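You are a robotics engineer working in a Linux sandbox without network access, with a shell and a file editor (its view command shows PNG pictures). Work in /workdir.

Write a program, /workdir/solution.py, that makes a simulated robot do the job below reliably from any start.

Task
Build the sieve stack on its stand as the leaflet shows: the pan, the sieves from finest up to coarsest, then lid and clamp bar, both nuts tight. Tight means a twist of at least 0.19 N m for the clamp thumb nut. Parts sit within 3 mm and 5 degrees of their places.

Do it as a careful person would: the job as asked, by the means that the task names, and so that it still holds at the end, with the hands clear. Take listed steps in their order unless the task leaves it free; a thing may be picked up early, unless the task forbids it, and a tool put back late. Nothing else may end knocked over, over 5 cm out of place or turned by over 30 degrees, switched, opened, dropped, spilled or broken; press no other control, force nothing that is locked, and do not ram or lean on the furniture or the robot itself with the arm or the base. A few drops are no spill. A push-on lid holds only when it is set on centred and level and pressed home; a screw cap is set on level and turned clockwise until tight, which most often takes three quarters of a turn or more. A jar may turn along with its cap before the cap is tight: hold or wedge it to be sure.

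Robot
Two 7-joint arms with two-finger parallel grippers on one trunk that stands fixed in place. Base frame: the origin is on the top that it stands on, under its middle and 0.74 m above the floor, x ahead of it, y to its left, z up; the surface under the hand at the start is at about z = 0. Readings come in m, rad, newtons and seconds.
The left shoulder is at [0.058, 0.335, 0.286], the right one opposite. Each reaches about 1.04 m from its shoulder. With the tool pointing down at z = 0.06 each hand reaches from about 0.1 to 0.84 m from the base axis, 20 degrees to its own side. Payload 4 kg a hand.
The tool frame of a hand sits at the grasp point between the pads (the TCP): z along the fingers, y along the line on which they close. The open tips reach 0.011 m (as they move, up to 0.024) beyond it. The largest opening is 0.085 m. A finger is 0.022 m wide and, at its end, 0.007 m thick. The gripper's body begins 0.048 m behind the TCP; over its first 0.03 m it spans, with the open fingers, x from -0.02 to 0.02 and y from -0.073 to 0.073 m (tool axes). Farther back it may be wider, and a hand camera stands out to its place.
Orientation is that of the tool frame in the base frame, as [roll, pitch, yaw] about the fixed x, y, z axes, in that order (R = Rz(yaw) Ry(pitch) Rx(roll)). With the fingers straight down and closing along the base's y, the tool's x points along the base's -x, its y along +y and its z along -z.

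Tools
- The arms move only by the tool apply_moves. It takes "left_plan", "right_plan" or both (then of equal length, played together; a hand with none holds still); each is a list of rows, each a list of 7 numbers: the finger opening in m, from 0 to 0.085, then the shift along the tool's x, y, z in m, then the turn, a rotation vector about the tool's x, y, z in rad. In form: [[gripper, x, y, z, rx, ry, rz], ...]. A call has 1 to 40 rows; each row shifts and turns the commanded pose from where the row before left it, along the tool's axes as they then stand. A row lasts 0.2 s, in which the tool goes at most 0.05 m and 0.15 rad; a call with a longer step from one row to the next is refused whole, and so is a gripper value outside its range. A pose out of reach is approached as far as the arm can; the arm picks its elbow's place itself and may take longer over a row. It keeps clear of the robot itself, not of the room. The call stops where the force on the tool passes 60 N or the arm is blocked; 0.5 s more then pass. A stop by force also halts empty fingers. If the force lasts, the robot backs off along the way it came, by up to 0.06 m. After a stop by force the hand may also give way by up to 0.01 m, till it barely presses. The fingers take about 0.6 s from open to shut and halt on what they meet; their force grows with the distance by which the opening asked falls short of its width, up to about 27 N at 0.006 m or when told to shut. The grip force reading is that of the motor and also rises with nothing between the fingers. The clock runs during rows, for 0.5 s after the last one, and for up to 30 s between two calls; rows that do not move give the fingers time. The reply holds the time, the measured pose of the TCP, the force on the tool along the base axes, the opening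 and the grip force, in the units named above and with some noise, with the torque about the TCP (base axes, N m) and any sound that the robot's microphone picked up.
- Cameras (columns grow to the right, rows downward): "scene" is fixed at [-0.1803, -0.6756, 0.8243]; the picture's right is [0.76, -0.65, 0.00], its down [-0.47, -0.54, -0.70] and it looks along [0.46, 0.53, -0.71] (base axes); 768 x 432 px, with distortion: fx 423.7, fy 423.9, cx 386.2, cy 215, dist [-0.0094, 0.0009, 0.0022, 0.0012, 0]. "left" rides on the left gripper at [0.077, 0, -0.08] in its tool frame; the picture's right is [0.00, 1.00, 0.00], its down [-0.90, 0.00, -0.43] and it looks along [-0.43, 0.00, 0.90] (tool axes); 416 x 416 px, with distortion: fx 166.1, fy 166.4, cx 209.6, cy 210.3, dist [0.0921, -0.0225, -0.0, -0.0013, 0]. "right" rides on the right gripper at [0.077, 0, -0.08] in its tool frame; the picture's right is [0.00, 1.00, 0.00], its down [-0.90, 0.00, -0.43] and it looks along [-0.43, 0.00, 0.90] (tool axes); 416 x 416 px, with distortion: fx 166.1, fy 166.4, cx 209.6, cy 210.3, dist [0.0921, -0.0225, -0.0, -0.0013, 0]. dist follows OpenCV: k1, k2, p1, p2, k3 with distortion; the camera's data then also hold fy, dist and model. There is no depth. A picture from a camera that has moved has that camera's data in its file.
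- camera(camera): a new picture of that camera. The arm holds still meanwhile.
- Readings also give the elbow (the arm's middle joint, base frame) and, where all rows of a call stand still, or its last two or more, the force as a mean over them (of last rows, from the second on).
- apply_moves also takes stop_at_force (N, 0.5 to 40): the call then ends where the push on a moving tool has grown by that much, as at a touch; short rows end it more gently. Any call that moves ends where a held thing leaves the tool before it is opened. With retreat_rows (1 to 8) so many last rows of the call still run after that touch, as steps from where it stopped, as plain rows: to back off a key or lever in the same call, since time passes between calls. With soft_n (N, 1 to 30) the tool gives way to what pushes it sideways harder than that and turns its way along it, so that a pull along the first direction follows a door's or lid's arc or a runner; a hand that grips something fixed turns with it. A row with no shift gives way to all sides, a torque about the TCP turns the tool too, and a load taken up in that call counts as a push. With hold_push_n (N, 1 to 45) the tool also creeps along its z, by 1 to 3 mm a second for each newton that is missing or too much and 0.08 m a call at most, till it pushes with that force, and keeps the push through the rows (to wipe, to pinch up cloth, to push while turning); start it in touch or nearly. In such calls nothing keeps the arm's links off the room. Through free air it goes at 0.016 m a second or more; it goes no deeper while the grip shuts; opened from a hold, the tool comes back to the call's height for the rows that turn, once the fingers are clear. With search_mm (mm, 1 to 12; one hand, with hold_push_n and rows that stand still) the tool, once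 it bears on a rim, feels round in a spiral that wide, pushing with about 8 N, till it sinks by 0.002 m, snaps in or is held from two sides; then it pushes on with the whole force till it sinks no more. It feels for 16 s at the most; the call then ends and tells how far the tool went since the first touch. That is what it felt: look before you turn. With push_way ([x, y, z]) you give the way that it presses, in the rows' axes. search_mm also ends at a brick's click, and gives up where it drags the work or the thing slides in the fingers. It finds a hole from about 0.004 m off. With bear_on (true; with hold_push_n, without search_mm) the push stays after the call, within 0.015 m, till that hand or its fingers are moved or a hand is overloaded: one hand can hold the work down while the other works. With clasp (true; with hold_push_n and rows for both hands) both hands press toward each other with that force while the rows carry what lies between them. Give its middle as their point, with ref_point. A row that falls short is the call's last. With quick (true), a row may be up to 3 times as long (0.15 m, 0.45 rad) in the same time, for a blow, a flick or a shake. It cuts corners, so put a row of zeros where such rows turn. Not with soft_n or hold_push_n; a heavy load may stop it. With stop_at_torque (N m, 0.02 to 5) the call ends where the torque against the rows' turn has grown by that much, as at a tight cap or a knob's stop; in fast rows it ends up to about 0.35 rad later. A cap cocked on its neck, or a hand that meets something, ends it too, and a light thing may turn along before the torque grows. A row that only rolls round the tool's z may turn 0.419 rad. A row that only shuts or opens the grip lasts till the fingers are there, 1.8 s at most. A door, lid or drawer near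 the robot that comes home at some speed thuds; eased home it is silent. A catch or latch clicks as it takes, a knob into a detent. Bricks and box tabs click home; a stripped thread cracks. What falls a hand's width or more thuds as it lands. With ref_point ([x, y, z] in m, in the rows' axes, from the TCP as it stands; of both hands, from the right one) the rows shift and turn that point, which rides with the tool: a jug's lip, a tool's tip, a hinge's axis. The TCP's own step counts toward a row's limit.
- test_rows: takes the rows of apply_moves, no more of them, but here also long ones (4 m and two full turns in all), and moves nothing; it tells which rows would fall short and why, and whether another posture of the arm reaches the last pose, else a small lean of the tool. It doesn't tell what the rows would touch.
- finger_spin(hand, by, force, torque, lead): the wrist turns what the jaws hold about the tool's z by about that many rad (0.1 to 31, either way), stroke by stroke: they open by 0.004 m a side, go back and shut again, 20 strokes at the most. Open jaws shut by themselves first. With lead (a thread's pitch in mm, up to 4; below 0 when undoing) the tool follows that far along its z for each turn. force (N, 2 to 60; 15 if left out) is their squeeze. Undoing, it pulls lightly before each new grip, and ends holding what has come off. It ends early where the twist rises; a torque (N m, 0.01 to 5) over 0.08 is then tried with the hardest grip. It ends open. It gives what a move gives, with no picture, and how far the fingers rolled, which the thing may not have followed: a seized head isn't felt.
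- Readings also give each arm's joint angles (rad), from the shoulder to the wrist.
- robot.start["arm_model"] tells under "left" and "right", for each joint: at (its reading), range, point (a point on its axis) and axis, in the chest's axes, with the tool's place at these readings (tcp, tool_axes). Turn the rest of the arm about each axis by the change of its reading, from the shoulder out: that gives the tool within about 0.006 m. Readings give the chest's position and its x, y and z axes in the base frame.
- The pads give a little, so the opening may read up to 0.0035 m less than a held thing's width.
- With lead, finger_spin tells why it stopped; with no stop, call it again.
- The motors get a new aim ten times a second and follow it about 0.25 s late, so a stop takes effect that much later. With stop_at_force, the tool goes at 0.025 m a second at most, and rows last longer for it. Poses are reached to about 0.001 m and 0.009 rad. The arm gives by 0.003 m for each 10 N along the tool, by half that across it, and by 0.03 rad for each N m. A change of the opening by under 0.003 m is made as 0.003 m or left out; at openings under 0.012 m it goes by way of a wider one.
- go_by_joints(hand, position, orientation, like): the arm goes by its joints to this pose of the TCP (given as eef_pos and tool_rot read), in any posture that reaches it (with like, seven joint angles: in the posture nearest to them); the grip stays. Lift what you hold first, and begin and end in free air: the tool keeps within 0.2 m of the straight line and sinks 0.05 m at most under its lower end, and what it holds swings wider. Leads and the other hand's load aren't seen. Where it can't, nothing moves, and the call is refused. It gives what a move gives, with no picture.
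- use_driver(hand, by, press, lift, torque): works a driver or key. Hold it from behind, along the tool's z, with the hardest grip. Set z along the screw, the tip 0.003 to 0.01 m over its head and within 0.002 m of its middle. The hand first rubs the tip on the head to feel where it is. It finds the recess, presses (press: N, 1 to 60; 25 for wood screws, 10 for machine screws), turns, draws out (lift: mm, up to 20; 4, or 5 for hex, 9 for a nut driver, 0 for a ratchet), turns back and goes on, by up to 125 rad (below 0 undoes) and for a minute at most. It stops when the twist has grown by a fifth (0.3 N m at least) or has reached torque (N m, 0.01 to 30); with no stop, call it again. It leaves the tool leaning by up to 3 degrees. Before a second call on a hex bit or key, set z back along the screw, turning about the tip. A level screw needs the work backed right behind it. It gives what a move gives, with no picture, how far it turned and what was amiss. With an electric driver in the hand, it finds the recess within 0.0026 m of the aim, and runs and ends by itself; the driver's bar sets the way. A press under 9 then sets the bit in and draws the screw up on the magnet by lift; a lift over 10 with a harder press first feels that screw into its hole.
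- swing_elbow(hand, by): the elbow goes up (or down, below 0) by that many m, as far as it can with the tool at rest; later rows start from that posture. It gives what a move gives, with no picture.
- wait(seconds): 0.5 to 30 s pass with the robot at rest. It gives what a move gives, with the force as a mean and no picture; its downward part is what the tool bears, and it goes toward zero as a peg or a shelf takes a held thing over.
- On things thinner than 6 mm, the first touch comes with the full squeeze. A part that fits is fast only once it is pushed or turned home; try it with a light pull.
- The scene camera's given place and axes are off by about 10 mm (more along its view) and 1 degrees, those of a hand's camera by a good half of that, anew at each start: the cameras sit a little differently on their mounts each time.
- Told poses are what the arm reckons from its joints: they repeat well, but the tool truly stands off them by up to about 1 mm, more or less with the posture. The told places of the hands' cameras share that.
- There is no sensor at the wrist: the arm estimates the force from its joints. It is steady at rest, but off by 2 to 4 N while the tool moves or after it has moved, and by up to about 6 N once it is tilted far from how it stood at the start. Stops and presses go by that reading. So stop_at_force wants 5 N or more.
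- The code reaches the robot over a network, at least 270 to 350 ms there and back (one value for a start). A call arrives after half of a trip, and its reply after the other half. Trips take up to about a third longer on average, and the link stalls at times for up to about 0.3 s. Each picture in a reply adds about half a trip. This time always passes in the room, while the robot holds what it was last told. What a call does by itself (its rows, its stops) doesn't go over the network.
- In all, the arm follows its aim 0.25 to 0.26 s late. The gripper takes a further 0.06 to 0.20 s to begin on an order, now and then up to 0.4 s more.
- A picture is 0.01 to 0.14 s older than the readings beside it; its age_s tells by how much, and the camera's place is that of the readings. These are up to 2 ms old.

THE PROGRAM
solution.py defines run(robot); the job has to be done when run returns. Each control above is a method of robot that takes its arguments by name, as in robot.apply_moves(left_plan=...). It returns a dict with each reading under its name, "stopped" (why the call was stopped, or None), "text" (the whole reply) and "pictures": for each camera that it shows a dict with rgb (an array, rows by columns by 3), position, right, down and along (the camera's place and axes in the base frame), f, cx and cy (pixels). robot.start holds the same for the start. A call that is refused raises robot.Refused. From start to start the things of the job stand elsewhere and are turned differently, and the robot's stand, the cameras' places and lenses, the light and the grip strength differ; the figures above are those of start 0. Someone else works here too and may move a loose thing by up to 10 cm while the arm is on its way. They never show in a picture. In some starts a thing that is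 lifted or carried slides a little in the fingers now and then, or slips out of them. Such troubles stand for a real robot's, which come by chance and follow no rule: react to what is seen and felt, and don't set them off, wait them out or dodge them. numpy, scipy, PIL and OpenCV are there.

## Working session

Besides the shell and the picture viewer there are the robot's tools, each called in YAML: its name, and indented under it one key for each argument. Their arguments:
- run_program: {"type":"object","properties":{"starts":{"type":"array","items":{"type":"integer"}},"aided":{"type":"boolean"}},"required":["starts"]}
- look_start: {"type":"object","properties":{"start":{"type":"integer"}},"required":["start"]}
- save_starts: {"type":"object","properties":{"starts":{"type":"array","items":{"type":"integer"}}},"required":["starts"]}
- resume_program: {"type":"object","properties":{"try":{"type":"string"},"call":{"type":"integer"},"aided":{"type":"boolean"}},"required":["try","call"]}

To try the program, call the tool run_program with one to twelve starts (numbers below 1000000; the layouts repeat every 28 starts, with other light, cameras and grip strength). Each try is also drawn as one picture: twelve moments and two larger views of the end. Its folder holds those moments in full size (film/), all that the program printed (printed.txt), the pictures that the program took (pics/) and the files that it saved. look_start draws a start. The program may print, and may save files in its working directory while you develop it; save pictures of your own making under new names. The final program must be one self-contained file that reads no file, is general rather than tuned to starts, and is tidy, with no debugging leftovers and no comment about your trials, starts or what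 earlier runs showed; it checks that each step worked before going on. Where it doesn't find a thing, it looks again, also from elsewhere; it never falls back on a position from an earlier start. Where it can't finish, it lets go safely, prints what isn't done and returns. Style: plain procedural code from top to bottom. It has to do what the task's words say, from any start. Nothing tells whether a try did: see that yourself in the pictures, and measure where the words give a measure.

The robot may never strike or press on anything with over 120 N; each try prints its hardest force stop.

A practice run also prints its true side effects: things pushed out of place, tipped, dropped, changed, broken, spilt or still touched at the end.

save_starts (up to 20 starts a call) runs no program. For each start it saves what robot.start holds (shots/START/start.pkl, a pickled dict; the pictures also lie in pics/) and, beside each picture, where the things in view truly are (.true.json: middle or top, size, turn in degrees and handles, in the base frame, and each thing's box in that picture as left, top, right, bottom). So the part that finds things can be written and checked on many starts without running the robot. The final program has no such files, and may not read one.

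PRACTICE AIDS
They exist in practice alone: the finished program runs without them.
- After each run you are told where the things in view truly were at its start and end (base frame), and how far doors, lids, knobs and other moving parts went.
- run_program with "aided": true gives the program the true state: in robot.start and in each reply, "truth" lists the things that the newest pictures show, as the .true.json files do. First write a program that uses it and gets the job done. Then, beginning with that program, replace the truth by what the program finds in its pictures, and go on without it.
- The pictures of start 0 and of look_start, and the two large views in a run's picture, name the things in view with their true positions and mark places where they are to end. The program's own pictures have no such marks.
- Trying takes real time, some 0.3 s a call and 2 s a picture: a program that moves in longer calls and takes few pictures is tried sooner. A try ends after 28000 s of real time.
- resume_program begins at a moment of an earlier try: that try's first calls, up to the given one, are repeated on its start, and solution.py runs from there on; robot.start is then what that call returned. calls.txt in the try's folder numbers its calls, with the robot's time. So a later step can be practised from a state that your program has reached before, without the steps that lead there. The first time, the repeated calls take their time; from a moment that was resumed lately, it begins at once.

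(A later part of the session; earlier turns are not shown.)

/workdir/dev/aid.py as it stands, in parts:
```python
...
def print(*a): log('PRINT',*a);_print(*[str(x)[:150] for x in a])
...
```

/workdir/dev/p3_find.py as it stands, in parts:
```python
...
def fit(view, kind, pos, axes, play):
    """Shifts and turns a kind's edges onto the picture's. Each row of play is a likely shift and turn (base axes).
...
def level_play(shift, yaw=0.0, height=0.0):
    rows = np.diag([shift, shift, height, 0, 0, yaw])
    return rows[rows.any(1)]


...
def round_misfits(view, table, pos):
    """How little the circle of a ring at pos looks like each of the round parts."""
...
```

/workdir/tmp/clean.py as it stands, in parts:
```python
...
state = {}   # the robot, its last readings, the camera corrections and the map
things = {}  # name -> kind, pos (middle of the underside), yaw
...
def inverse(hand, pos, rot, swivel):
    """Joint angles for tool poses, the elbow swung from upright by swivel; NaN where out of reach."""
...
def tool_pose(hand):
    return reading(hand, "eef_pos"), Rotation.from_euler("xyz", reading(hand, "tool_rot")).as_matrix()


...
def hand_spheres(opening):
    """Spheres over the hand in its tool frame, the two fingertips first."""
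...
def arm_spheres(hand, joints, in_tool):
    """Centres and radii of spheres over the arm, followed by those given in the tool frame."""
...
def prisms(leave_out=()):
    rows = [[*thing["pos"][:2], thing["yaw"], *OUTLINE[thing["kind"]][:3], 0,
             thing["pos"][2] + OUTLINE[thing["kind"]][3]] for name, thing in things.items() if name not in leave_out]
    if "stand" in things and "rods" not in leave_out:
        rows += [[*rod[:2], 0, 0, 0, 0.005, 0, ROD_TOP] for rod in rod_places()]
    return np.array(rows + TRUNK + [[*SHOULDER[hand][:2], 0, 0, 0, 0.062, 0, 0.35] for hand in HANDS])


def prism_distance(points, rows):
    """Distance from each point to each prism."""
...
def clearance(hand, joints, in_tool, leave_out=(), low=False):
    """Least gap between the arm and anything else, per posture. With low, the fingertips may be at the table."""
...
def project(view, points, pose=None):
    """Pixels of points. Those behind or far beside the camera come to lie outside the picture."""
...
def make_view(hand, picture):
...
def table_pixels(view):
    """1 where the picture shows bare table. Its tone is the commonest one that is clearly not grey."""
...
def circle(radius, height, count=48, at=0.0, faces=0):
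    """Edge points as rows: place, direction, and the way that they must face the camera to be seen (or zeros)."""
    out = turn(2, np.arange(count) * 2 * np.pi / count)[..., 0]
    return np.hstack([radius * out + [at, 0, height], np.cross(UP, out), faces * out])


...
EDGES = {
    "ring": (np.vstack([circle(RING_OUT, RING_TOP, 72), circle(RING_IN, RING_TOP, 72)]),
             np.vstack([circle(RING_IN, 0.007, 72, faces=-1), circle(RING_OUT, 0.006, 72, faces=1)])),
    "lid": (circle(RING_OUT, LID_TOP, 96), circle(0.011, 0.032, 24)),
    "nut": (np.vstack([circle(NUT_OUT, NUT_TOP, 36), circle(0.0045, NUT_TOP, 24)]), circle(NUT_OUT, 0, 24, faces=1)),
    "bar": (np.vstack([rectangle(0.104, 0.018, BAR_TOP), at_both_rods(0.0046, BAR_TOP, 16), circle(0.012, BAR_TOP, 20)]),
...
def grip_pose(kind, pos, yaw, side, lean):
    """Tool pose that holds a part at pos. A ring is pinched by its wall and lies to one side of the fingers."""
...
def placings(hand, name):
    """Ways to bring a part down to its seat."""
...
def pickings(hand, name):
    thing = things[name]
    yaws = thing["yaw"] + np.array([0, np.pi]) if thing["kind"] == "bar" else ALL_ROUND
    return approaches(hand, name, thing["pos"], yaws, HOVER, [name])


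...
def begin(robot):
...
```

```bash
cd /workdir && cat tmp/data.py && cat > tmp/load.py <<'E'
import sys,pickle,cv2,numpy as np,importlib.util
sys.path.insert(0,'/workdir/tmp')
import clean as S
np.set_printoptions(precision=4,suppress=True,linewidth=170)
def stream(run):
    f=open(f'/workdir/runs/{run}/views.pkl','rb')
    while True:
        try: yield pickle.load(f)
        except EOFError: return
def setup(run):
    st=pickle.load(open(f'/workdir/runs/{run}/start.pkl','rb'))
    class R: start=st; Refused=Exception
    S.begin(R)
    for h in S.HANDS: S.table_pixels(S.make_view(h,st['pictures'][h]))
    try:
        s,th=pickle.load(open(f'/workdir/runs/{run}/map.pkl','rb'))
        S.state.update({k:(v.astype(np.float32) if k.startswith('to_') else v) for k,v in s.items()});S.things.update(th)
    except FileNotFoundError: pass
    return st
def restore(rec):
    n,hand,rd,p,truth,corr,held,th,placed=rec[:9]
    S.state['reading']=rd;S.state['correction'][hand]=corr;S.state['held']=held;S.things.clear();S.things.update(th);S.state['placed']=placed
    p=dict(p);p['rgb']=cv2.imdecode(p['rgb'],1)
    return S.make_view(hand,p)
def overlay(view,items,path,scale=3,crop=None):
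    im=cv2.resize(view['rgb'][...,::-1].clip(0,255).astype(np.uint8),None,fx=scale,fy=scale,interpolation=cv2.INTER_CUBIC)
    for (kind,pos,axes),col in zip(items,[(0,0,255),(0,255,0),(255,0,0),(0,255,255)]*5):
        for x,y in (S.project(view,pos+S.EDGES[kind][0][:,:3]@axes.T)+.5)*scale-.5: cv2.circle(im,(int(round(x)),int(round(y))),1,col,-1)
    if crop: im=im[crop[1]*scale:crop[3]*scale,crop[0]*scale:crop[2]*scale]
    if path: cv2.imwrite(path,im)
    return im
E
cat > tmp/a1.py <<'E'
from load import *
run='013_start19';setup(run)
for rec in stream(run):
    if rec[0]<88 or rec[0]>440: continue
    v=restore(rec);p,R=S.tool_pose(v['hand'])
    if rec[0] in (92,94,98,104,108,114,128,155,159,180,207,234,356,358,393,395,431,433): print(rec[0],((v['tool'][0]-p)*1000).round(2),S.Rotation.from_matrix(v['tool'][1]@R.T).as_rotvec().round(4),rec[3].get('age_s'),p)
print(rec[3].keys())
E
cd tmp && python a1.py
```

```text
exec(open('dev/p1_model.py').read());exec(open('dev/p2_see.py').read());exec(open('dev/p3_find.py').read())
import pickle,glob,time,sys
np.set_printoptions(precision=3,suppress=True,linewidth=170)
TRUTH=pickle.load(open('tmp/truth.pkl','rb'))
def reset():
    things.clear()
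    state.update(mount={},table_tone={},correction={h:np.zeros(6) for h in HANDS},held=None,opening={h:.085 for h in HANDS},bare=np.zeros(GRID.shape[:2],bool),looks=np.zeros(GRID.shape[:2],int))
def start_views(S=range(28)):
    for s in S:
        st=pickle.load(open(f'shots/{s}/start.pkl','rb'));reset();state['reading']=st
        for h in HANDS: yield s,make_view(h,st['pictures'][h])
def run_views(pat):
    for d in sorted(glob.glob(pat)):
        s=int(d.split('start')[1].split('/')[0])%28;reset()
        for h,r,p,t in pickle.load(open(d,'rb')):
            state['reading']=r;v=make_view(h,p);v['truth']=t;yield s,v
92 [-0.9  -0.84  0.01] [-0.0022 -0.0022 -0.0007] 0.048 [ 0.4278 -0.4437  0.1057]
94 [-1.3  -0.62 -0.68] [-0.0021 -0.0022 -0.    ] 0.034 [ 0.429  -0.4457  0.0643]
98 [-1.24 -0.61 -0.43] [-0.0029  0.0003 -0.0008] 0.044 [ 0.4278 -0.4454  0.0364]
104 [ 0.13 -0.92 -0.36] [-0.0009 -0.0003 -0.0006] 0.03 [ 0.419  -0.0331  0.3   ]
108 [ 0.02 -0.49  0.4 ] [ 0.0008 -0.0018 -0.002 ] 0.044 [0.3668 0.0019 0.0621]
114 [-0.12 -0.89 -0.09] [-0.0012 -0.0016 -0.0002] 0.047 [0.3672 0.003  0.0503]
128 [-0.06 -0.86 -0.36] [-0.0003 -0.0028 -0.0003] 0.031 [ 0.4119 -0.0333  0.3001]
155 [-0.39 -0.98 -0.14] [-0.0001 -0.0009  0.0001] 0.053 [ 0.4118 -0.0354  0.2997]
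159 [-0.14 -1.22 -0.15] [-0.0009 -0.0015 -0.0004] 0.04 [ 0.4715 -0.0076  0.1021]
180 [ 0.34 -1.2  -0.69] [-0.0003 -0.0015 -0.001 ] 0.022 [ 0.4105 -0.0349  0.3002]
207 [ 0.25 -0.65  0.39] [-0.0004 -0.0032 -0.0016] 0.045 [ 0.4281 -0.0371  0.299 ]
234 [-0.1  -1.18 -0.17] [-0.0004 -0.0013  0.    ] 0.047 [ 0.4189 -0.0775  0.3016]
356 [-0.02 -1.01 -0.18] [-0.     -0.0012 -0.0001] 0.022 [0.4192 0.0121 0.2853]
358 [ 0.1  -0.53 -0.37] [-0.0021 -0.0007  0.0001] 0.049 [ 0.4186 -0.1457  0.2854]
393 [ 0.23 -0.79 -0.  ] [ 0.0002 -0.0013 -0.0015] 0.044 [0.4186 0.0089 0.285 ]
395 [ 0.35 -0.73 -0.26] [-0.0009 -0.0006 -0.0011] 0.021 [ 0.4182 -0.1476  0.2856]
431 [ 0.27 -1.06 -0.44] [-0.0007 -0.0005 -0.0011] 0.036 [0.42   0.0092 0.2853]
433 [ 0.2  -0.71 -0.18] [-0.0014 -0.0011 -0.0012] 0.033 [ 0.4179 -0.1476  0.2854]
dict_keys(['position', 'right', 'down', 'along', 'f', 'cx', 'cy', 'fy', 'dist', 'model', 'age_s', 'rgb'])
```

```bash
cd /workdir && grep -v "fit track\|settle\|   touch" runs/013_start1/log.txt | cut -c1-200 | grep -v "check_grip\|lower\|rests_at" | head -120; tail -40 runs/013_start1/log.txt | cut -c1-200
```

```text
   96.3 #35 survey 9 views cpu 9.6
  142.1 #57 mount_from 0.14 [ 0.0023 -0.0033 -0.0032 -0.0011 -0.0017  0.0051] cpu 0.7
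  193.8 #78 mount_from 0.09 [ 0.0028 -0.0004 -0.0077  0.0009  0.     -0.0083] cpu 0.7
  193.8 #78 get_bearings pan [0.86  0.033] e1; purple [ 0.215 -0.108] e2; yellow [0.713 0.08 ] e1; blue [-0.005 -0.148] e2; orange [ 0.524 -0.154] e1; black [0.013 0.167] e1; green [ 0.675 -0.19 ] e1;
  210.6 #83 pick_up RAISED what was taken for the pan is the purple
  210.6 #83 install RAISED what was taken for the pan is the purple
  210.6 #83 PRINT what was taken for the pan is the purple; trying again
  255.7 #104 find_again pan [0.8613 0.0335 0.    ] cpu 6.3
  264.3 #108 pick_up RAISED what was taken for the pan is the white
  264.3 #108 install RAISED what was taken for the pan is the white
  264.3 #108 PRINT what was taken for the pan is the white; trying again
  274.0 #113 find_again pan [0.8584 0.0333 0.    ] cpu 0.9
  284.7 #118 pick_up RAISED what was taken for the pan is the white
  284.7 #118 install RAISED what was taken for the pan is the white
  284.7 #118 PRINT what was taken for the pan is the white; trying again
  298.5 #125 find_again pan [0.8591 0.0334 0.    ] cpu 1.6
  310.7 #130 pick_up RAISED what was taken for the pan is the white
  310.7 #130 install RAISED what was taken for the pan is the white
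  310.7 #130 PRINT what was taken for the pan is the white; trying again
  374.5 #160 find_again pan [0.8601 0.0336 0.    ] cpu 7.6
  403.5 #174 pick_up pan left lean -0.4 w 0.0055 off [0.0087 0.0522 0.0374] q [ 0.39  1.28  0.31  0.35 -0.5   1.18 -2.6 ] cpu 0.3
  417.9 #179    fit find_top stand d [ 0.8 -0.7  0. ] r [0.    0.    0.004] m 0.78 seen 1.00 err [-1.  -0.2 -0. ] tilt 0
  443.1 #190 install DONE pan cpu 0.9
  459.9 #201 pick_up purple left lean 0.0 w 0.0045 off [0.0002 0.051  0.035 ] q [ 1.12  0.59 -0.    1.76 -0.    0.79 -0.07] cpu 0.3
  465.8 #204    fit find_top ring d [ 0.1 -0.7  0. ] r [0. 0. 0.] m 0.90 seen 1.00 err [-0.5 -1.8 -0.5] tilt 0
  490.0 #215 install DONE purple cpu 1.0
  506.0 #226 pick_up yellow left lean 0.0 w 0.0047 off [ 0.0007 -0.0517  0.0356] q [ 0.41  1.02  0.    0.85 -0.    1.27  0.9 ] cpu 0.2
  511.3 #229    fit find_top ring d [-0.3 -0.5  0. ] r [0. 0. 0.] m 0.91 seen 1.00 err [-0.5 -0.9 -0.5] tilt 0
  534.3 #240 install DONE yellow cpu 0.9
  551.1 #251 pick_up blue left lean 0.0 w 0.0053 off [0.0005 0.0511 0.0352] q [ 1.6   0.6  -0.    1.73 -0.    0.81 -0.29] cpu 0.2
  556.6 #254    fit find_top ring d [ 0.1 -0.8  0. ] r [0. 0. 0.] m 0.96 seen 1.00 err [-0.3 -1.5 -0.5] tilt 0
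  580.7 #265 install DONE blue cpu 0.8
  597.9 #276 pick_up orange left lean 0.0 w 0.004 off [0.0002 0.0511 0.0358] q [ 0.74  1.01 -0.    0.87 -0.    1.26 -0.21] cpu 0.2
  605.3 #280    fit find_top ring d [-0.  -0.7  0. ] r [0. 0. 0.] m 0.95 seen 1.00 err [-0.8 -0.4 -0.5] tilt 0
  627.2 #291 install DONE orange cpu 1.1
  652.9 #306 pick_up black left lean -0.4 w 0.0053 off [ 0.0094 -0.0525  0.037 ] q [ 2.24  0.36 -0.    2.36  0.06  0.82  0.06] cpu 0.4
  669.4 #314    fit find_top ring d [-0.5 -0.5  0. ] r [0. 0. 0.] m 0.96 seen 1.00 err [-1.1 -0.1 -0.5] tilt 0
  689.3 #325 install DONE black cpu 1.1
  707.6 #337     apply_moves STOP stopped in row 3 (left hand): the held thing left the tool; the commanded pose is now the measured one []
  707.6 #337 pick_up RAISED the green slipped out of the fingers
  707.6 #337 install RAISED the green slipped out of the fingers
  707.6 #337 PRINT the green slipped out of the fingers; trying again
  714.8 #342 find_again green [ 0.677  -0.1848  0.    ] cpu 0.5
  731.2 #353 pick_up green left lean 0.4 w 0.0047 off [-0.0099  0.0528  0.0368] q [ 0.65  1.07  0.    0.8   0.07  0.87 -0.16] cpu 0.2
  741.2 #357    fit find_top ring d [ 0.  -0.1  0. ] r [0. 0. 0.] m 0.79 seen 1.00 err [-0.  -0.9 -0.5] tilt 0
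  761.5 #368 install DONE green cpu 0.8
  785.0 #380 pick_up white left lean 0.0 w 0.0045 off [ 0.0002 -0.0519  0.0361] q [ 1.2   0.34 -0.    2.24 -0.    0.56 -0.94] cpu 0.3
  794.8 #384    fit find_top ring d [-0.1 -0.7  0. ] r [0. 0. 0.] m 0.95 seen 1.00 err [-0.1 -1.1 -0.5] tilt 0
  814.4 #395 install DONE white cpu 0.9
  830.3 #406 pick_up red left lean 0.0 w 0.004 off [0.0003 0.0509 0.0371] q [ 0.42  0.75  0.    1.41 -0.    0.97  0.36] cpu 0.3
  834.4 #409    fit find_top ring d [-0.1 -0.3  0. ] r [0. 0. 0.] m 0.96 seen 1.00 err [-0.5 -1.1  0.5] tilt 0
  852.5 #420 install DONE red cpu 1.1
  877.9 #434 pick_up lid left lean -0.4 w 0.022 off [ 0.0093 -0.0003  0.0382] q [ 1.52  0.93 -0.76  1.38  0.31  1.31 -0.94] cpu 0.3
  877.9 #434 install RAISED no free way for the left arm
  877.9 #434 PRINT no free way for the left arm; trying again
  905.9 #451 pick_up lid left lean -0.4 w 0.022 off [ 0.0095 -0.0004  0.039 ] q [ 1.59  0.8  -0.42  1.48 -0.01  1.17 -0.87] cpu 0.2
  921.3 #459    fit find_top ring d [ 0.8 -0.1  0. ] r [0. 0. 0.] m 0.58 seen 1.00 err [ 0.4 -0.9  0.5] tilt 0
  937.9 #470 install DONE lid cpu 0.8
  945.8 #473    fit find_rod rod d [ 0.4 -0.9  0. ] r [0. 0. 0.] m 0.85 seen 1.00 err [-0.6 -1.   0. ] tilt 0
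  948.9 #475    fit find_rod rod d [-0.5  0.2  0. ] r [0. 0. 0.] m 0.82 seen 1.00 err [-1.5  0.1  0. ] tilt 0
  966.7 #486 pick_up bar left lean 0.0 w 0.036 off [-0.0004 -0.0005  0.025 ] q [ 1.05  0.79  0.    1.39 -0.    0.97  0.65] cpu 0.2
  988.3 #500 install DONE bar cpu 0.7
 1009.9 #512 pick_up first nut left lean -0.4 w 0.0267 off [ 0.005  -0.0005  0.0304] q [ 0.64  0.79  0.    1.45 -0.51  0.91 -1.37] cpu 0.2
 1015.9 #516    fit find_rod rod d [0.3 0.4 0. ] r [0. 0. 0.] m 0.79 seen 1.00 err [-0.3 -0.1  0. ] tilt 0
 1029.0 #525 install DONE first nut cpu 0.8
 1048.5 #537 pick_up second nut left lean 0.4 w 0.0267 off [-0.0053 -0.0004  0.0301] q [ 1.31  0.69  0.    1.68 -0.26  0.39  0.48] cpu 0.2
 1053.6 #540    fit find_rod rod d [-0.4  0.4  0. ] r [0. 0. 0.] m 0.77 seen 1.00 err [-2.  -0.1  0. ] tilt 0
 1075.8 #556 install DONE second nut cpu 0.7
 1079.5 #559    fit over_nut nut d [ 0.8 -1.9  8.6] r [0. 0. 0.] m 0.28 seen 1.00 err [-13.6 -13.1   9.3] tilt 0
 1079.5 #559 screw_down RAISED the first nut doesn't show on its rod
 1079.5 #559 PRINT Stopped: the first nut doesn't show on its rod. Not done: tightening.
  955.7 #479    fit track bar d [1.2 0.6 0. ] r [0.    0.    0.002] m 0.98 seen 1.00 err [-0.8 -0.6 -0. ] tilt 0
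  958.0 #481    fit track bar d [-0.   0.2  0. ] r [ 0.  0. -0.] m 0.98 seen 1.00 err [-0.8 -0.4 -0. ] tilt 0
  963.8 #485    fit track bar d [-0.1  0.1  0. ] r [0.    0.    0.001] m 0.98 seen 0.71 err [ 0.1 -0.3  0. ] tilt 0
  966.7 #486 pick_up bar left lean 0.0 w 0.036 off [-0.0004 -0.0005  0.025 ] q [ 1.05  0.79  0.    1.39 -0.    0.97  0.65] cpu 0.2
  973.8 #491    fit check_grip bar d [-0.  -0.1 -0.4] r [ 0.008  0.    -0.   ] m 0.87 seen 0.71 err [ 0.  -0.6  0.1] tilt 0
  977.9 #494 settle [ 0.46  0.31 -0.01] [0.0035 0.0019 0.0035] cpu 0.0
  980.2 #495 lower False at [0.3352 0.1133 0.2264] - aim [ 0.3 -0.3 -0.6] F [ 0.6 -0.5 -1.4] cpu 0.0
  980.2 #496    fit check_grip bar d [-0.  -0.  -0.4] r [0.007 0.    0.   ] m 0.92 seen 0.71 err [-0.6 -0.5  0.6] tilt 0
  984.7 #497    touch
  984.7 #497 lower True at [0.3355 0.1136 0.2032] - aim [0.6 0.1 3.2] F [-1.5 -0.8 -0.4] cpu 0.0
  986.2 #499    fit rests_at bar d [-0.5 -0.  -0.7] r [ 0.    -0.013  0.001] m 0.67 seen 0.88 err [-0.6 -0.5  0.3] tilt 0
  988.3 #500 install DONE bar cpu 0.7
 1000.6 #505    fit track nut d [-0.2  0.5  0. ] r [0. 0. 0.] m 0.93 seen 1.00 err [-0.5 -0.2  0. ] tilt 0
 1002.6 #507    fit track nut d [-0.   0.3  0. ] r [0. 0. 0.] m 0.93 seen 1.00 err [-0.6  0.1  0. ] tilt 0
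 1007.8 #511    fit track nut d [-1.2 -0.6  0. ] r [0. 0. 0.] m 0.89 seen 0.72 err [-0.7 -0.4  0. ] tilt 1
 1009.9 #512 pick_up first nut left lean -0.4 w 0.0267 off [ 0.005  -0.0005  0.0304] q [ 0.64  0.79  0.    1.45 -0.51  0.91 -1.37] cpu 0.2
 1015.9 #516    fit find_rod rod d [0.3 0.4 0. ] r [0. 0. 0.] m 0.79 seen 1.00 err [-0.3 -0.1  0. ] tilt 0
 1015.9 #516    fit check_grip nut d [-5.4 -0.2  6.4] r [-0.001  0.044 -0.   ] m 0.95 seen 0.68 err [-6.3 -6.  -4.4] tilt 1
 1019.2 #519    fit check_grip nut d [-13.2   0.3  15.3] r [-0.007  0.018 -0.   ] m 0.94 seen 0.52 err [-13.3 -13.3  -8.9] tilt 1
 1023.4 #522 settle [ 0.49 -0.03 -0.4 ] [0.0002 0.0003 0.005 ] cpu 0.0
 1026.4 #523 lower False at [0.3376 0.2017 0.2158] - aim [ 0.3 -0.2 -0.2] F [ 1.6 -2.6  2.6] cpu 0.0
 1029.0 #525 install DONE first nut cpu 0.8
 1039.1 #530    fit track nut d [-0.6 -0.3  0. ] r [0. 0. 0.] m 0.94 seen 1.00 err [-0.8  0.2  0. ] tilt 0
 1041.2 #532    fit track nut d [ 0.1 -0.   0. ] r [0. 0. 0.] m 0.94 seen 1.00 err [-0.7  0.2  0. ] tilt 0
 1046.4 #536    fit track nut d [0.1 0.1 0. ] r [0. 0. 0.] m 0.95 seen 0.73 err [-0.6  0.2  0. ] tilt 1
 1048.5 #537 pick_up second nut left lean 0.4 w 0.0267 off [-0.0053 -0.0004  0.0301] q [ 1.31  0.69  0.    1.68 -0.26  0.39  0.48] cpu 0.2
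 1053.6 #540    fit find_rod rod d [-0.4  0.4  0. ] r [0. 0. 0.] m 0.77 seen 1.00 err [-2.  -0.1  0. ] tilt 0
 1053.6 #540    fit check_grip nut d [ 1.9  0.  -2.1] r [-0.001  0.016 -0.001] m 0.88 seen 0.72 err [-0.1 -0.6  2.2] tilt 1
 1059.2 #544    fit check_grip nut d [ 4.2 -0.4 -3.3] r [0.011 0.098 0.   ] m 0.81 seen 0.73 err [ 1.6 -1.1  4.4] tilt 1
 1063.0 #547 settle [0.54 0.83 0.04] [0.0025 0.0046 0.0026] cpu 0.0
 1064.9 #548    touch
 1064.9 #548 lower True at [0.3328 0.0264 0.2338] - aim [ 0.4  0.5 17.8] F [-0.2 -2.8  0.5] cpu 0.0
 1066.1 #550    fit check_grip nut d [ 2.3 -0.2 -2.2] r [-0.004  0.045  0.002] m 0.83 seen 0.73 err [ 0.2 -0.8  2.3] tilt 1
 1070.0 #553 settle [ 0.44 -0.07  0.44] [-0.0051  0.0024  0.0021] cpu 0.0
 1073.1 #554    touch
 1073.1 #554 lower True at [0.3341 0.0261 0.222 ] - aim [1.7 0.2 6. ] F [ 2.4 -1.6  1.8] cpu 0.0
 1075.8 #556 install DONE second nut cpu 0.7
 1079.5 #559    fit over_nut nut d [ 0.8 -1.9  8.6] r [0. 0. 0.] m 0.28 seen 1.00 err [-13.6 -13.1   9.3] tilt 0
 1079.5 #559 screw_down RAISED the first nut doesn't show on its rod
 1079.5 #559 PRINT Stopped: the first nut doesn't show on its rod. Not done: tightening.
```

```bash
cd /workdir/tmp && cat > a2.py <<'E'
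from load import *
for run in ('013_start19','013_start1','013_start0'):
    setup(run);M={h:[] for h in S.HANDS}
    for h in S.HANDS:
        tt,ta=S.state['mount'][h];print(run,h,'start mount',-tt@ta*1000,S.Rotation.from_matrix(ta).as_euler('zyx'))
    for rec in stream(run):
        n,h,rd,p=rec[:4];S.state['reading']=rd;pos,R=S.tool_pose(h)
        axes=S.Rotation.from_matrix([p["right"], p["down"], p["along"]]).as_matrix()
        M[h].append(np.r_[(np.array(p['position'])-pos)@R*1000,S.Rotation.from_matrix(axes@R).as_euler('zyx')])
    for h in S.HANDS: print(h,len(M[h]),np.mean(M[h],0),np.std(M[h],0))
print(p['position'],p['right'],rd)
run='013_start1';setup(run);ims=[]
for rec in stream(run):
    if rec[0] in (511,516,519,536,540,544):
        v=restore(rec);h=rec[6];it=[]
        if h: it=[('nut',v['tool'][0]+v['tool'][1]@h['offset'],v['tool'][1]@h['axes'])]
        ims.append(overlay(v,it,None,5,(160,205,260,305)))
cv2.imwrite('o.png',np.vstack([np.hstack(ims[:3]),np.hstack(ims[3:])]))
E
python a2.py
```

```text
013_start19 left start mount [ 76.4997  -0.5128 -79.8002] [-1.5705  0.0012  0.4456]
013_start19 right start mount [ 77.56    -0.4968 -79.8339] [-1.5703  0.0011  0.4451]
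left 14 [ 76.8752   0.0706 -79.587   -1.5709   0.0004   0.445 ] [0.4528 0.7042 0.3399 0.0009 0.001  0.0008]
right 136 [ 76.588   -0.214  -79.6579  -1.5708  -0.0003   0.4452] [0.2938 0.3886 0.3111 0.0015 0.0008 0.0011]
013_start1 left start mount [ 77.441   -0.2068 -79.6552] [-1.5726  0.0007  0.4441]
013_start1 right start mount [ 76.9997   0.4985 -79.5003] [-1.5726  0.      0.4443]
left 119 [ 77.1082   0.3336 -79.5834  -1.5711   0.0001   0.4448] [0.4555 0.4837 0.3194 0.0009 0.0009 0.0012]
right 16 [ 76.6956  -0.0898 -79.4925  -1.5709  -0.0003   0.4447] [0.5618 0.3127 0.3469 0.001  0.0012 0.001 ]
013_start0 left start mount [ 76.6999   0.2637 -79.7999] [-1.57    0.0006  0.4446]
013_start0 right start mount [ 76.3999   0.1926 -79.7999] [-1.5712  0.0008  0.445 ]
left 11 [ 77.0593   0.0187 -79.6636  -1.5708  -0.0001   0.4452] [0.4034 0.4284 0.2208 0.0012 0.0013 0.0019]
right 94 [ 77.0941   0.0983 -79.6641  -1.5705   0.0001   0.445 ] [0.4509 0.3758 0.2837 0.0007 0.0009 0.0011]
[ 0.3318 -0.0271  0.4302] [ 0.4269  0.9043 -0.0041] {'stopped': None, 't': 796.4, 'left_eef_pos': [0.4762, 0.3297, 0.7144], 'left_tool_rot': [-3.141, -0.859, -0.005], 'left_ft_force': [-1.7, 1.2, -3.1], 'left_moment': [-0.14, -0.82, -0.26], 'left_gripper_width': 0.0241, 'left_grasp_force': 0.1, 'left_joint angles': [-0.003, -0.119, 0.007, 0.948, -0.01, 1.454, 0.01], 'left_elbow': [0.01, 0.335, 0.704], 'right_eef_pos': [0.3813, -0.0512, 0.3345], 'right_tool_rot': [-3.138, -0.244, 2.7], 'right_ft_force': [-0.7, 0.0, 0.1], 'right_moment': [-0.31, -0.11, 0.16], 'right_gripper_width': 0.044, 'right_grasp_force': 0.0, 'right_joint angles': [0.874, 0.379, 0.471, 1.36, -0.351, 1.609, 2.299], 'right_elbow': [0.166, -0.213, 0.6759], 'chest position': [-0.0002, 0.0, 0.2857], 'chest axes': [[1.0, 0.0, 0.0], [0.0, 1.0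, 0.0], [0.0, 0.0, 1.0]]}
```

View /workdir/tmp/o.png

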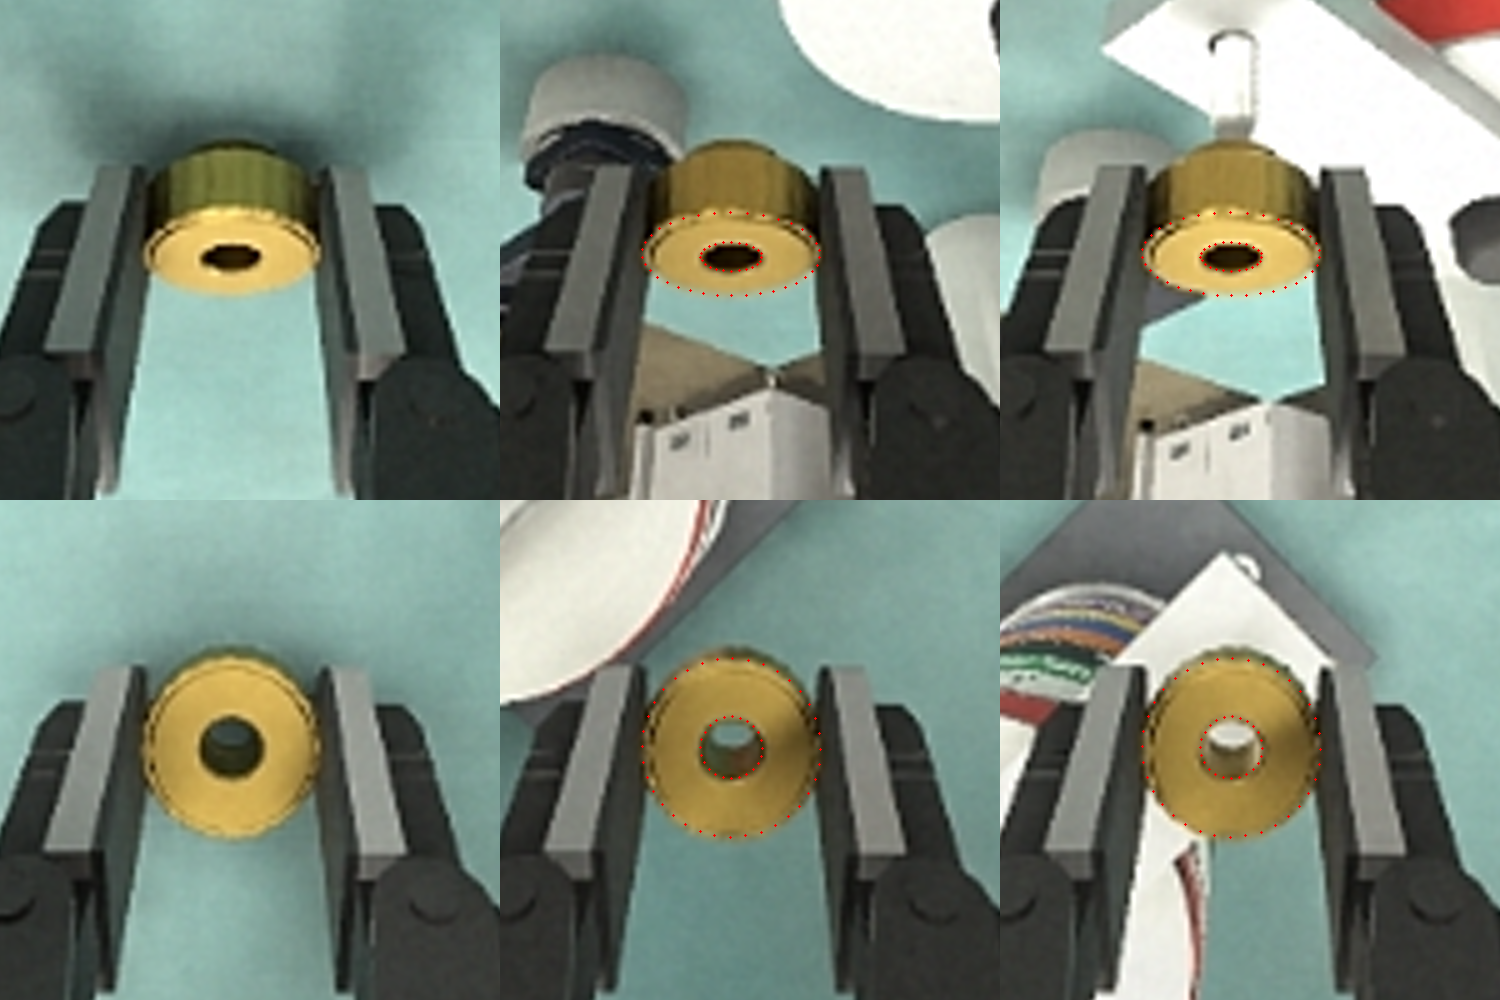

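```bash
cd /workdir/tmp && cat > a3.py <<'E'
from load import *
run='013_start1';setup(run);ims=[]
for rec in stream(run):
    if rec[0] in (83,108,118,130,168,169,170,171):
        v=restore(rec)
        if 'pan' not in S.things: continue
        pos,_,m,seen=S.fit(v,'ring',S.things['pan']['pos'],np.eye(3),S.level_play(.005))
        print(rec[0],pos,m,seen,S.round_misfits(v,S.table_pixels(v),pos).round(2),v['table_tone'])
        ims.append(overlay(v,[('ring',pos,np.eye(3))],None,1))
print(S.ROUND)
cv2.imwrite('o.png',cv2.resize(np.vstack([np.hstack(ims[:2]),np.hstack(ims[2:4])]),None,fx=1.5,fy=1.5))
E
python a3.py; grep -v "fit \|settle\|   touch\|lower" ../runs/013_start0/log.txt | cut -c1-200 | tail -32; grep get_bearings ../runs/013_start0/log.txt
```

```text
83 [0.8602 0.0336 0.    ] 0.8736460672236612 0.7361111111111112 [2.   0.85 1.53 1.35 1.36 2.   1.7  1.41 1.33 0.34 2.  ] [ 0.2388 -0.0223  5.3828]
108 [0.86   0.0339 0.    ] 0.9238372369141186 0.7291666666666666 [1.19 0.98 1.38 1.48 1.21 1.5  1.66 0.8  1.28 1.26 2.  ] [ 0.2522 -0.0236  5.1254]
118 [0.8603 0.0336 0.    ] 0.9385328444693832 0.7291666666666666 [1.04 0.98 1.39 1.47 1.22 1.37 1.66 0.71 1.28 1.37 2.  ] [ 0.2531 -0.0238  5.0955]
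130 [0.8603 0.0336 0.    ] 0.9447177392852331 0.7361111111111112 [1.09 1.   1.37 1.47 1.22 1.36 1.64 0.62 1.3  1.36 2.  ] [ 0.2538 -0.024   5.0554]
169 [0.8611 0.0342 0.    ] 0.839049153896073 0.8958333333333334 [0.35 1.02 1.35 1.47 1.21 1.35 1.61 1.35 1.32 1.35 2.  ] [ 0.2378 -0.056   5.1954]
['pan', 'purple', 'yellow', 'blue', 'orange', 'black', 'green', 'white', 'red', 'lid', 'stand']
  764.4 #410 install RAISED no way to bring the bar to the stand
  764.4 #410 PRINT no way to bring the bar to the stand; trying again
  768.8 #413 find_again bar [0.1772 0.0008 0.    ] cpu 0.4
  768.8 #413 hand_over RAISED no way to bring the bar to the stand
  768.8 #413 install RAISED no way to bring the bar to the stand
  768.8 #413 PRINT no way to bring the bar to the stand; trying again
  773.0 #415 find_again bar [ 0.1767 -0.      0.    ] cpu 0.5
  773.0 #415 hand_over RAISED no way to bring the bar to the stand
  773.0 #415 install RAISED no way to bring the bar to the stand
  773.0 #415 PRINT no way to bring the bar to the stand; trying again
  777.0 #417 find_again bar [0.1773 0.0006 0.    ] cpu 0.6
  777.0 #417 hand_over RAISED no way to bring the bar to the stand
  777.0 #417 install RAISED no way to bring the bar to the stand
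  777.0 #417 PRINT no way to bring the bar to the stand; trying again
  782.4 #419 find_again bar [0.1761 0.0006 0.    ] cpu 0.5
  782.4 #419 hand_over RAISED no way to bring the bar to the stand
  782.4 #419 install RAISED no way to bring the bar to the stand
  782.4 #419 PRINT no way to bring the bar to the stand; trying again
  785.9 #421 find_again bar [0.177  0.0006 0.    ] cpu 0.5
  785.9 #421 hand_over RAISED no way to bring the bar to the stand
  785.9 #421 install RAISED no way to bring the bar to the stand
  785.9 #421 PRINT no way to bring the bar to the stand; trying again
  789.0 #423 find_again bar [0.1766 0.0005 0.    ] cpu 0.5
  789.0 #423 hand_over RAISED no way to bring the bar to the stand
  789.0 #423 install RAISED no way to bring the bar to the stand
  789.0 #423 PRINT no way to bring the bar to the stand; trying again
  791.6 #425 find_again bar [0.177  0.0007 0.    ] cpu 0.5
  791.6 #425 hand_over RAISED no way to bring the bar to the stand
  791.6 #425 install RAISED no way to bring the bar to the stand
  791.6 #425 PRINT no way to bring the bar to the stand; trying again
  796.4 #427 find_again bar [0.1774 0.0004 0.    ] cpu 0.5
  796.4 #427 PRINT Stopped: gave up on the bar. Not done: bar, first nut, second nut, tightening.
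  223.4 #91 get_bearings pan [ 0.293 -0.498] e1; purple [0.055 0.15 ] e2; yellow [ 0.324 -0.329] e1; blue [0.209 0.35 ] e2; orange [ 0.035 -0.131] e1; black [0.512 0.247] e3; green [ 0.184 -0.333] e1; white [0.313 0.168] e3; red [ 0.355 -0.186] e2; lid [0.217 0.505] e1; bar [ 0.177 -0.   ] e1; first nut [0.083 0.021] e0; second nut [0.158 0.21 ] e1; stand [ 0.324 -0.016] e2 cpu 22.7
```

View /workdir/tmp/o.png

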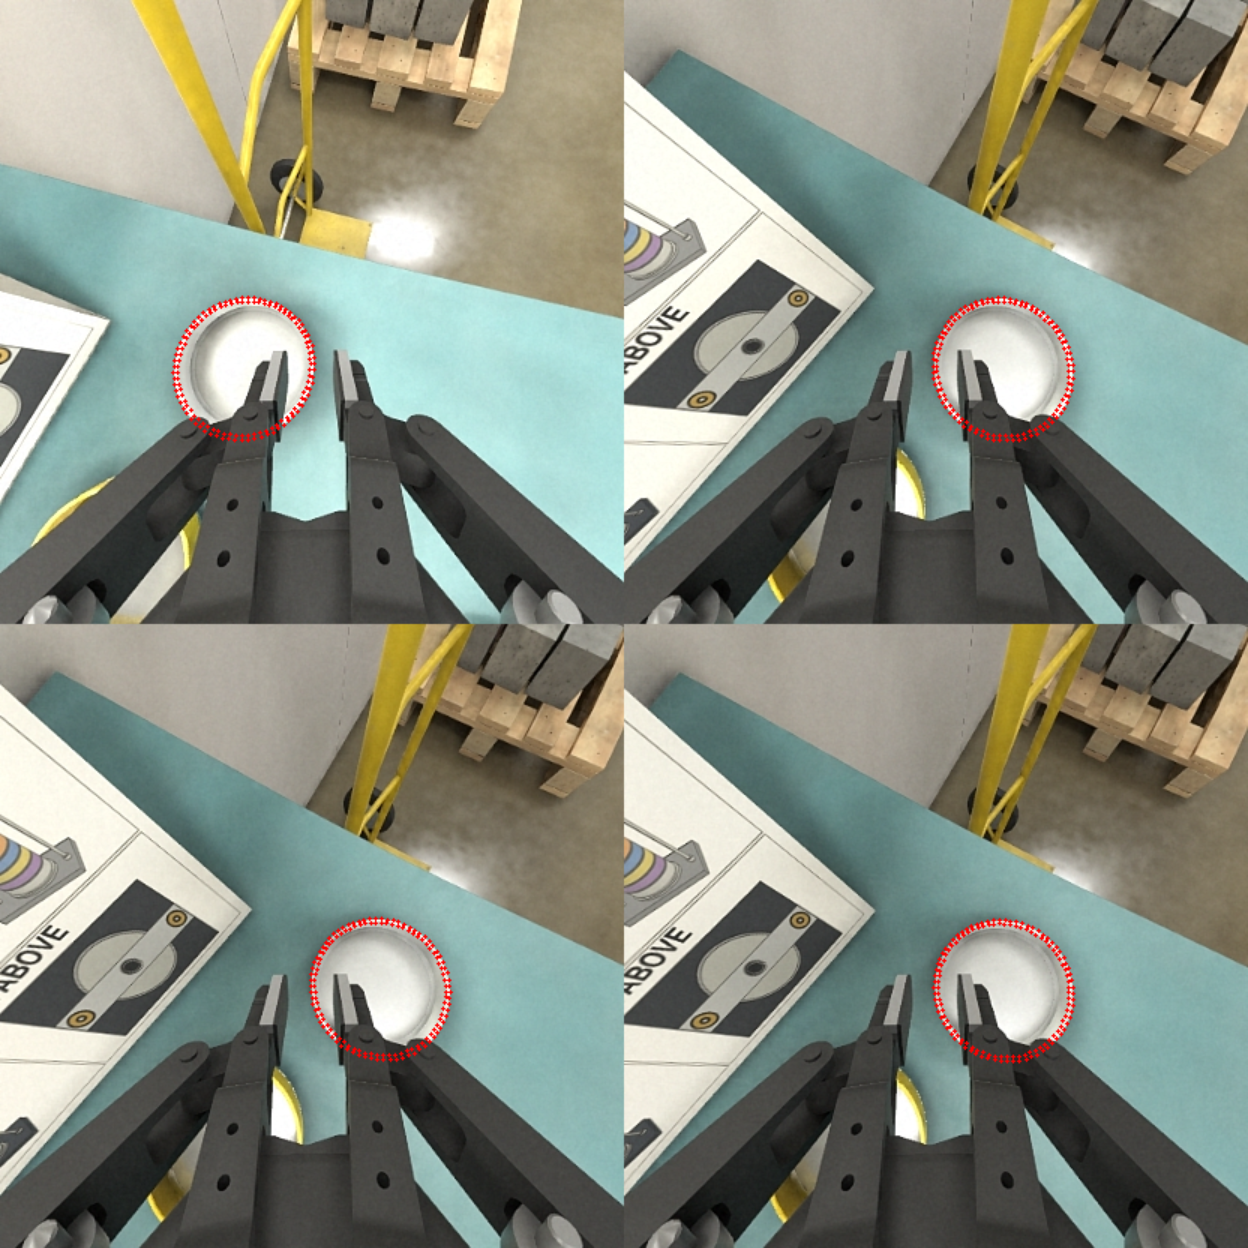

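View /workdir/runs/013_start0/map.png

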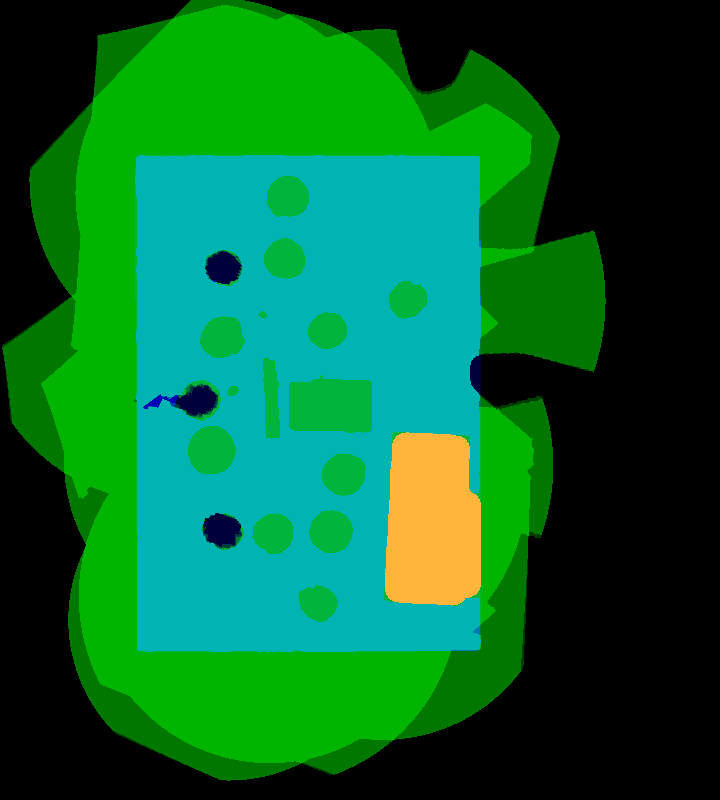

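```bash
cd /workdir/tmp && cat > a4.py <<'E'
from load import *
run='013_start0';setup(run)
for rec in stream(run): pass
v=restore(rec)
for h in S.HANDS:
    S.state['reading'][h+'_joint angles']=S.PARKED
print({k:(t['pos'],round(t['yaw'],2)) for k,t in S.things.items() if k in('bar','stand')})
for h in S.HANDS:
    print(h,[(round(w['yaw'],2),w['lean'],round(w['cost'],1)) for w in S.pickings(h,'bar')],[(round(w['yaw'],2),w['lean'],round(w['cost'],1)) for w in S.placings(h,'bar')][:8])
    th=S.things['bar']
    for yaw in (th['yaw'],th['yaw']+np.pi):
      for lean in (0,.4,-.4,.8,-.8):
        tcp,rot=S.grip_pose('bar',th['pos'],np.array([yaw]),np.array([1]),np.array([lean]))
        out=[]
        for sw in (0,.3,-.3,.6,-.6):
            j=S.inverse(h,tcp,rot,np.array([sw]))
            if np.isnan(j).any(): out.append('nan');continue
            c,r=S.arm_spheres(h,j,S.hand_spheres(.058));P=S.prisms(['bar']);d=S.prism_distance(c[0],P)-r[:,None];d[:4,-2:]=1
            i,k=np.unravel_index(d.argmin(),d.shape)
            out.append(f"{S.clearance(h,j,S.hand_spheres(.058),['bar'],True)[0]:.3f}({d.min():.3f} s{i} p{k})")
        print(h,round(yaw,2),lean,out)
E
python a4.py
```

```text
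{'stand': (array([ 0.3255, -0.0157,  0.    ]), np.float64(0.01))}Traceback (most recent call last):
  File "/workdir/tmp/a4.py", line 9, in <module>
    print(h,[(round(w['yaw'],2),w['lean'],round(w['cost'],1)) for w in S.pickings(h,'bar')],[(round(w['yaw'],2),w['lean'],round(w['cost'],1)) for w in S.placings(h,'bar')][:8])
                                                                       ~~~~~~~~~~^^^^^^^^^
  File "/workdir/tmp/clean.py", line 899, in pickings
    thing = things[name]
            ~~~~~~^^^^^^
KeyError: 'bar'
```

```bash
cd /workdir/tmp && sed -i "s/^v=restore(rec)/v=restore(rec);S.things['bar']=dict(kind='bar',pos=np.array([.177,0,0]),yaw=np.radians(-87))/" a4.py && python a4.py
```

```text
{'stand': (array([ 0.3255, -0.0157,  0.    ]), np.float64(0.01)), 'bar': (array([0.177, 0.   , 0.   ]), np.float64(-1.52))}
left [] [(np.float64(0.01), np.float64(0.0), np.float64(-2.1)), (np.float64(3.15), np.float64(0.0), np.float64(-2.0)), (np.float64(0.01), np.float64(0.0), np.float64(-1.8)), (np.float64(3.15), np.float64(0.0), np.float64(-1.7)), (np.float64(0.01), np.float64(0.0), np.float64(-1.6)), (np.float64(0.01), np.float64(0.0), np.float64(-1.4)), (np.float64(0.01), np.float64(-0.2), np.float64(-1.4)), (np.float64(3.15), np.float64(0.0), np.float64(-1.4))]
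left -1.52 0 ['-0.006(-0.006 s22 p14)', '-0.006(-0.006 s22 p14)', '-0.006(-0.006 s22 p14)', '-0.006(-0.006 s22 p14)', '-0.006(-0.006 s22 p14)']
left -1.52 0.4 ['nan', 'nan', 'nan', 'nan', 'nan']
left -1.52 -0.4 ['-0.016(-0.016 s20 p14)', '-0.016(-0.016 s20 p14)', '-0.016(-0.016 s20 p14)', '-0.016(-0.016 s20 p14)', '-0.016(-0.016 s20 p14)']
left -1.52 0.8 ['nan', 'nan', 'nan', 'nan', 'nan']
left -1.52 -0.8 ['-0.003(-0.003 s18 p14)', '-0.003(-0.003 s18 p14)', '-0.003(-0.003 s18 p14)', '-0.003(-0.003 s18 p14)', '-0.003(-0.003 s18 p14)']
left 1.62 0 ['nan', 'nan', '-0.006(-0.006 s21 p14)', '-0.006(-0.006 s21 p14)', '-0.006(-0.006 s21 p14)']
left 1.62 0.4 ['nan', 'nan', 'nan', 'nan', '-0.016(-0.016 s19 p14)']
left 1.62 -0.4 ['nan', 'nan', 'nan', 'nan', 'nan']
left 1.62 0.8 ['nan', 'nan', 'nan', 'nan', '-0.003(-0.003 s17 p14)']
left 1.62 -0.8 ['nan', 'nan', 'nan', 'nan', 'nan']
right [] [(np.float64(0.01), np.float64(0.0), np.float64(-2.2)), (np.float64(3.15), np.float64(0.0), np.float64(-2.0)), (np.float64(0.01), np.float64(0.0), np.float64(-1.8)), (np.float64(3.15), np.float64(0.0), np.float64(-1.8)), (np.float64(0.01), np.float64(0.0), np.float64(-1.6)), (np.float64(0.01), np.float64(0.0), np.float64(-1.4)), (np.float64(3.15), np.float64(0.0), np.float64(-1.4)), (np.float64(0.01), np.float64(-0.2), np.float64(-1.4))]
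right -1.52 0 ['nan', '-0.006(-0.006 s22 p14)', 'nan', '-0.006(-0.006 s22 p14)', '-0.006(-0.006 s22 p14)']
right -1.52 0.4 ['nan', '-0.001(-0.001 s14 p2)', 'nan', '-0.001(-0.001 s14 p2)', 'nan']
right -1.52 -0.4 ['nan', 'nan', 'nan', 'nan', 'nan']
right -1.52 0.8 ['nan', 'nan', 'nan', '-0.001(-0.001 s14 p2)', 'nan']
right -1.52 -0.8 ['nan', 'nan', 'nan', 'nan', 'nan']
right 1.62 0 ['-0.006(-0.006 s21 p14)', '-0.006(-0.006 s21 p14)', '-0.006(-0.006 s21 p14)', '-0.006(-0.006 s21 p14)', '-0.006(-0.006 s21 p14)']
right 1.62 0.4 ['nan', 'nan', 'nan', 'nan', 'nan']
right 1.62 -0.4 ['-0.001(-0.001 s13 p2)', '-0.001(-0.001 s13 p2)', '-0.001(-0.001 s13 p2)', '-0.001(-0.001 s13 p2)', '-0.001(-0.001 s13 p2)']
right 1.62 0.8 ['nan', 'nan', 'nan', 'nan', 'nan']
right 1.62 -0.8 ['-0.001(-0.001 s13 p2)', '-0.001(-0.001 s13 p2)', '-0.001(-0.001 s13 p2)', '-0.001(-0.001 s13 p2)', '-0.001(-0.001 s13 p2)']
```

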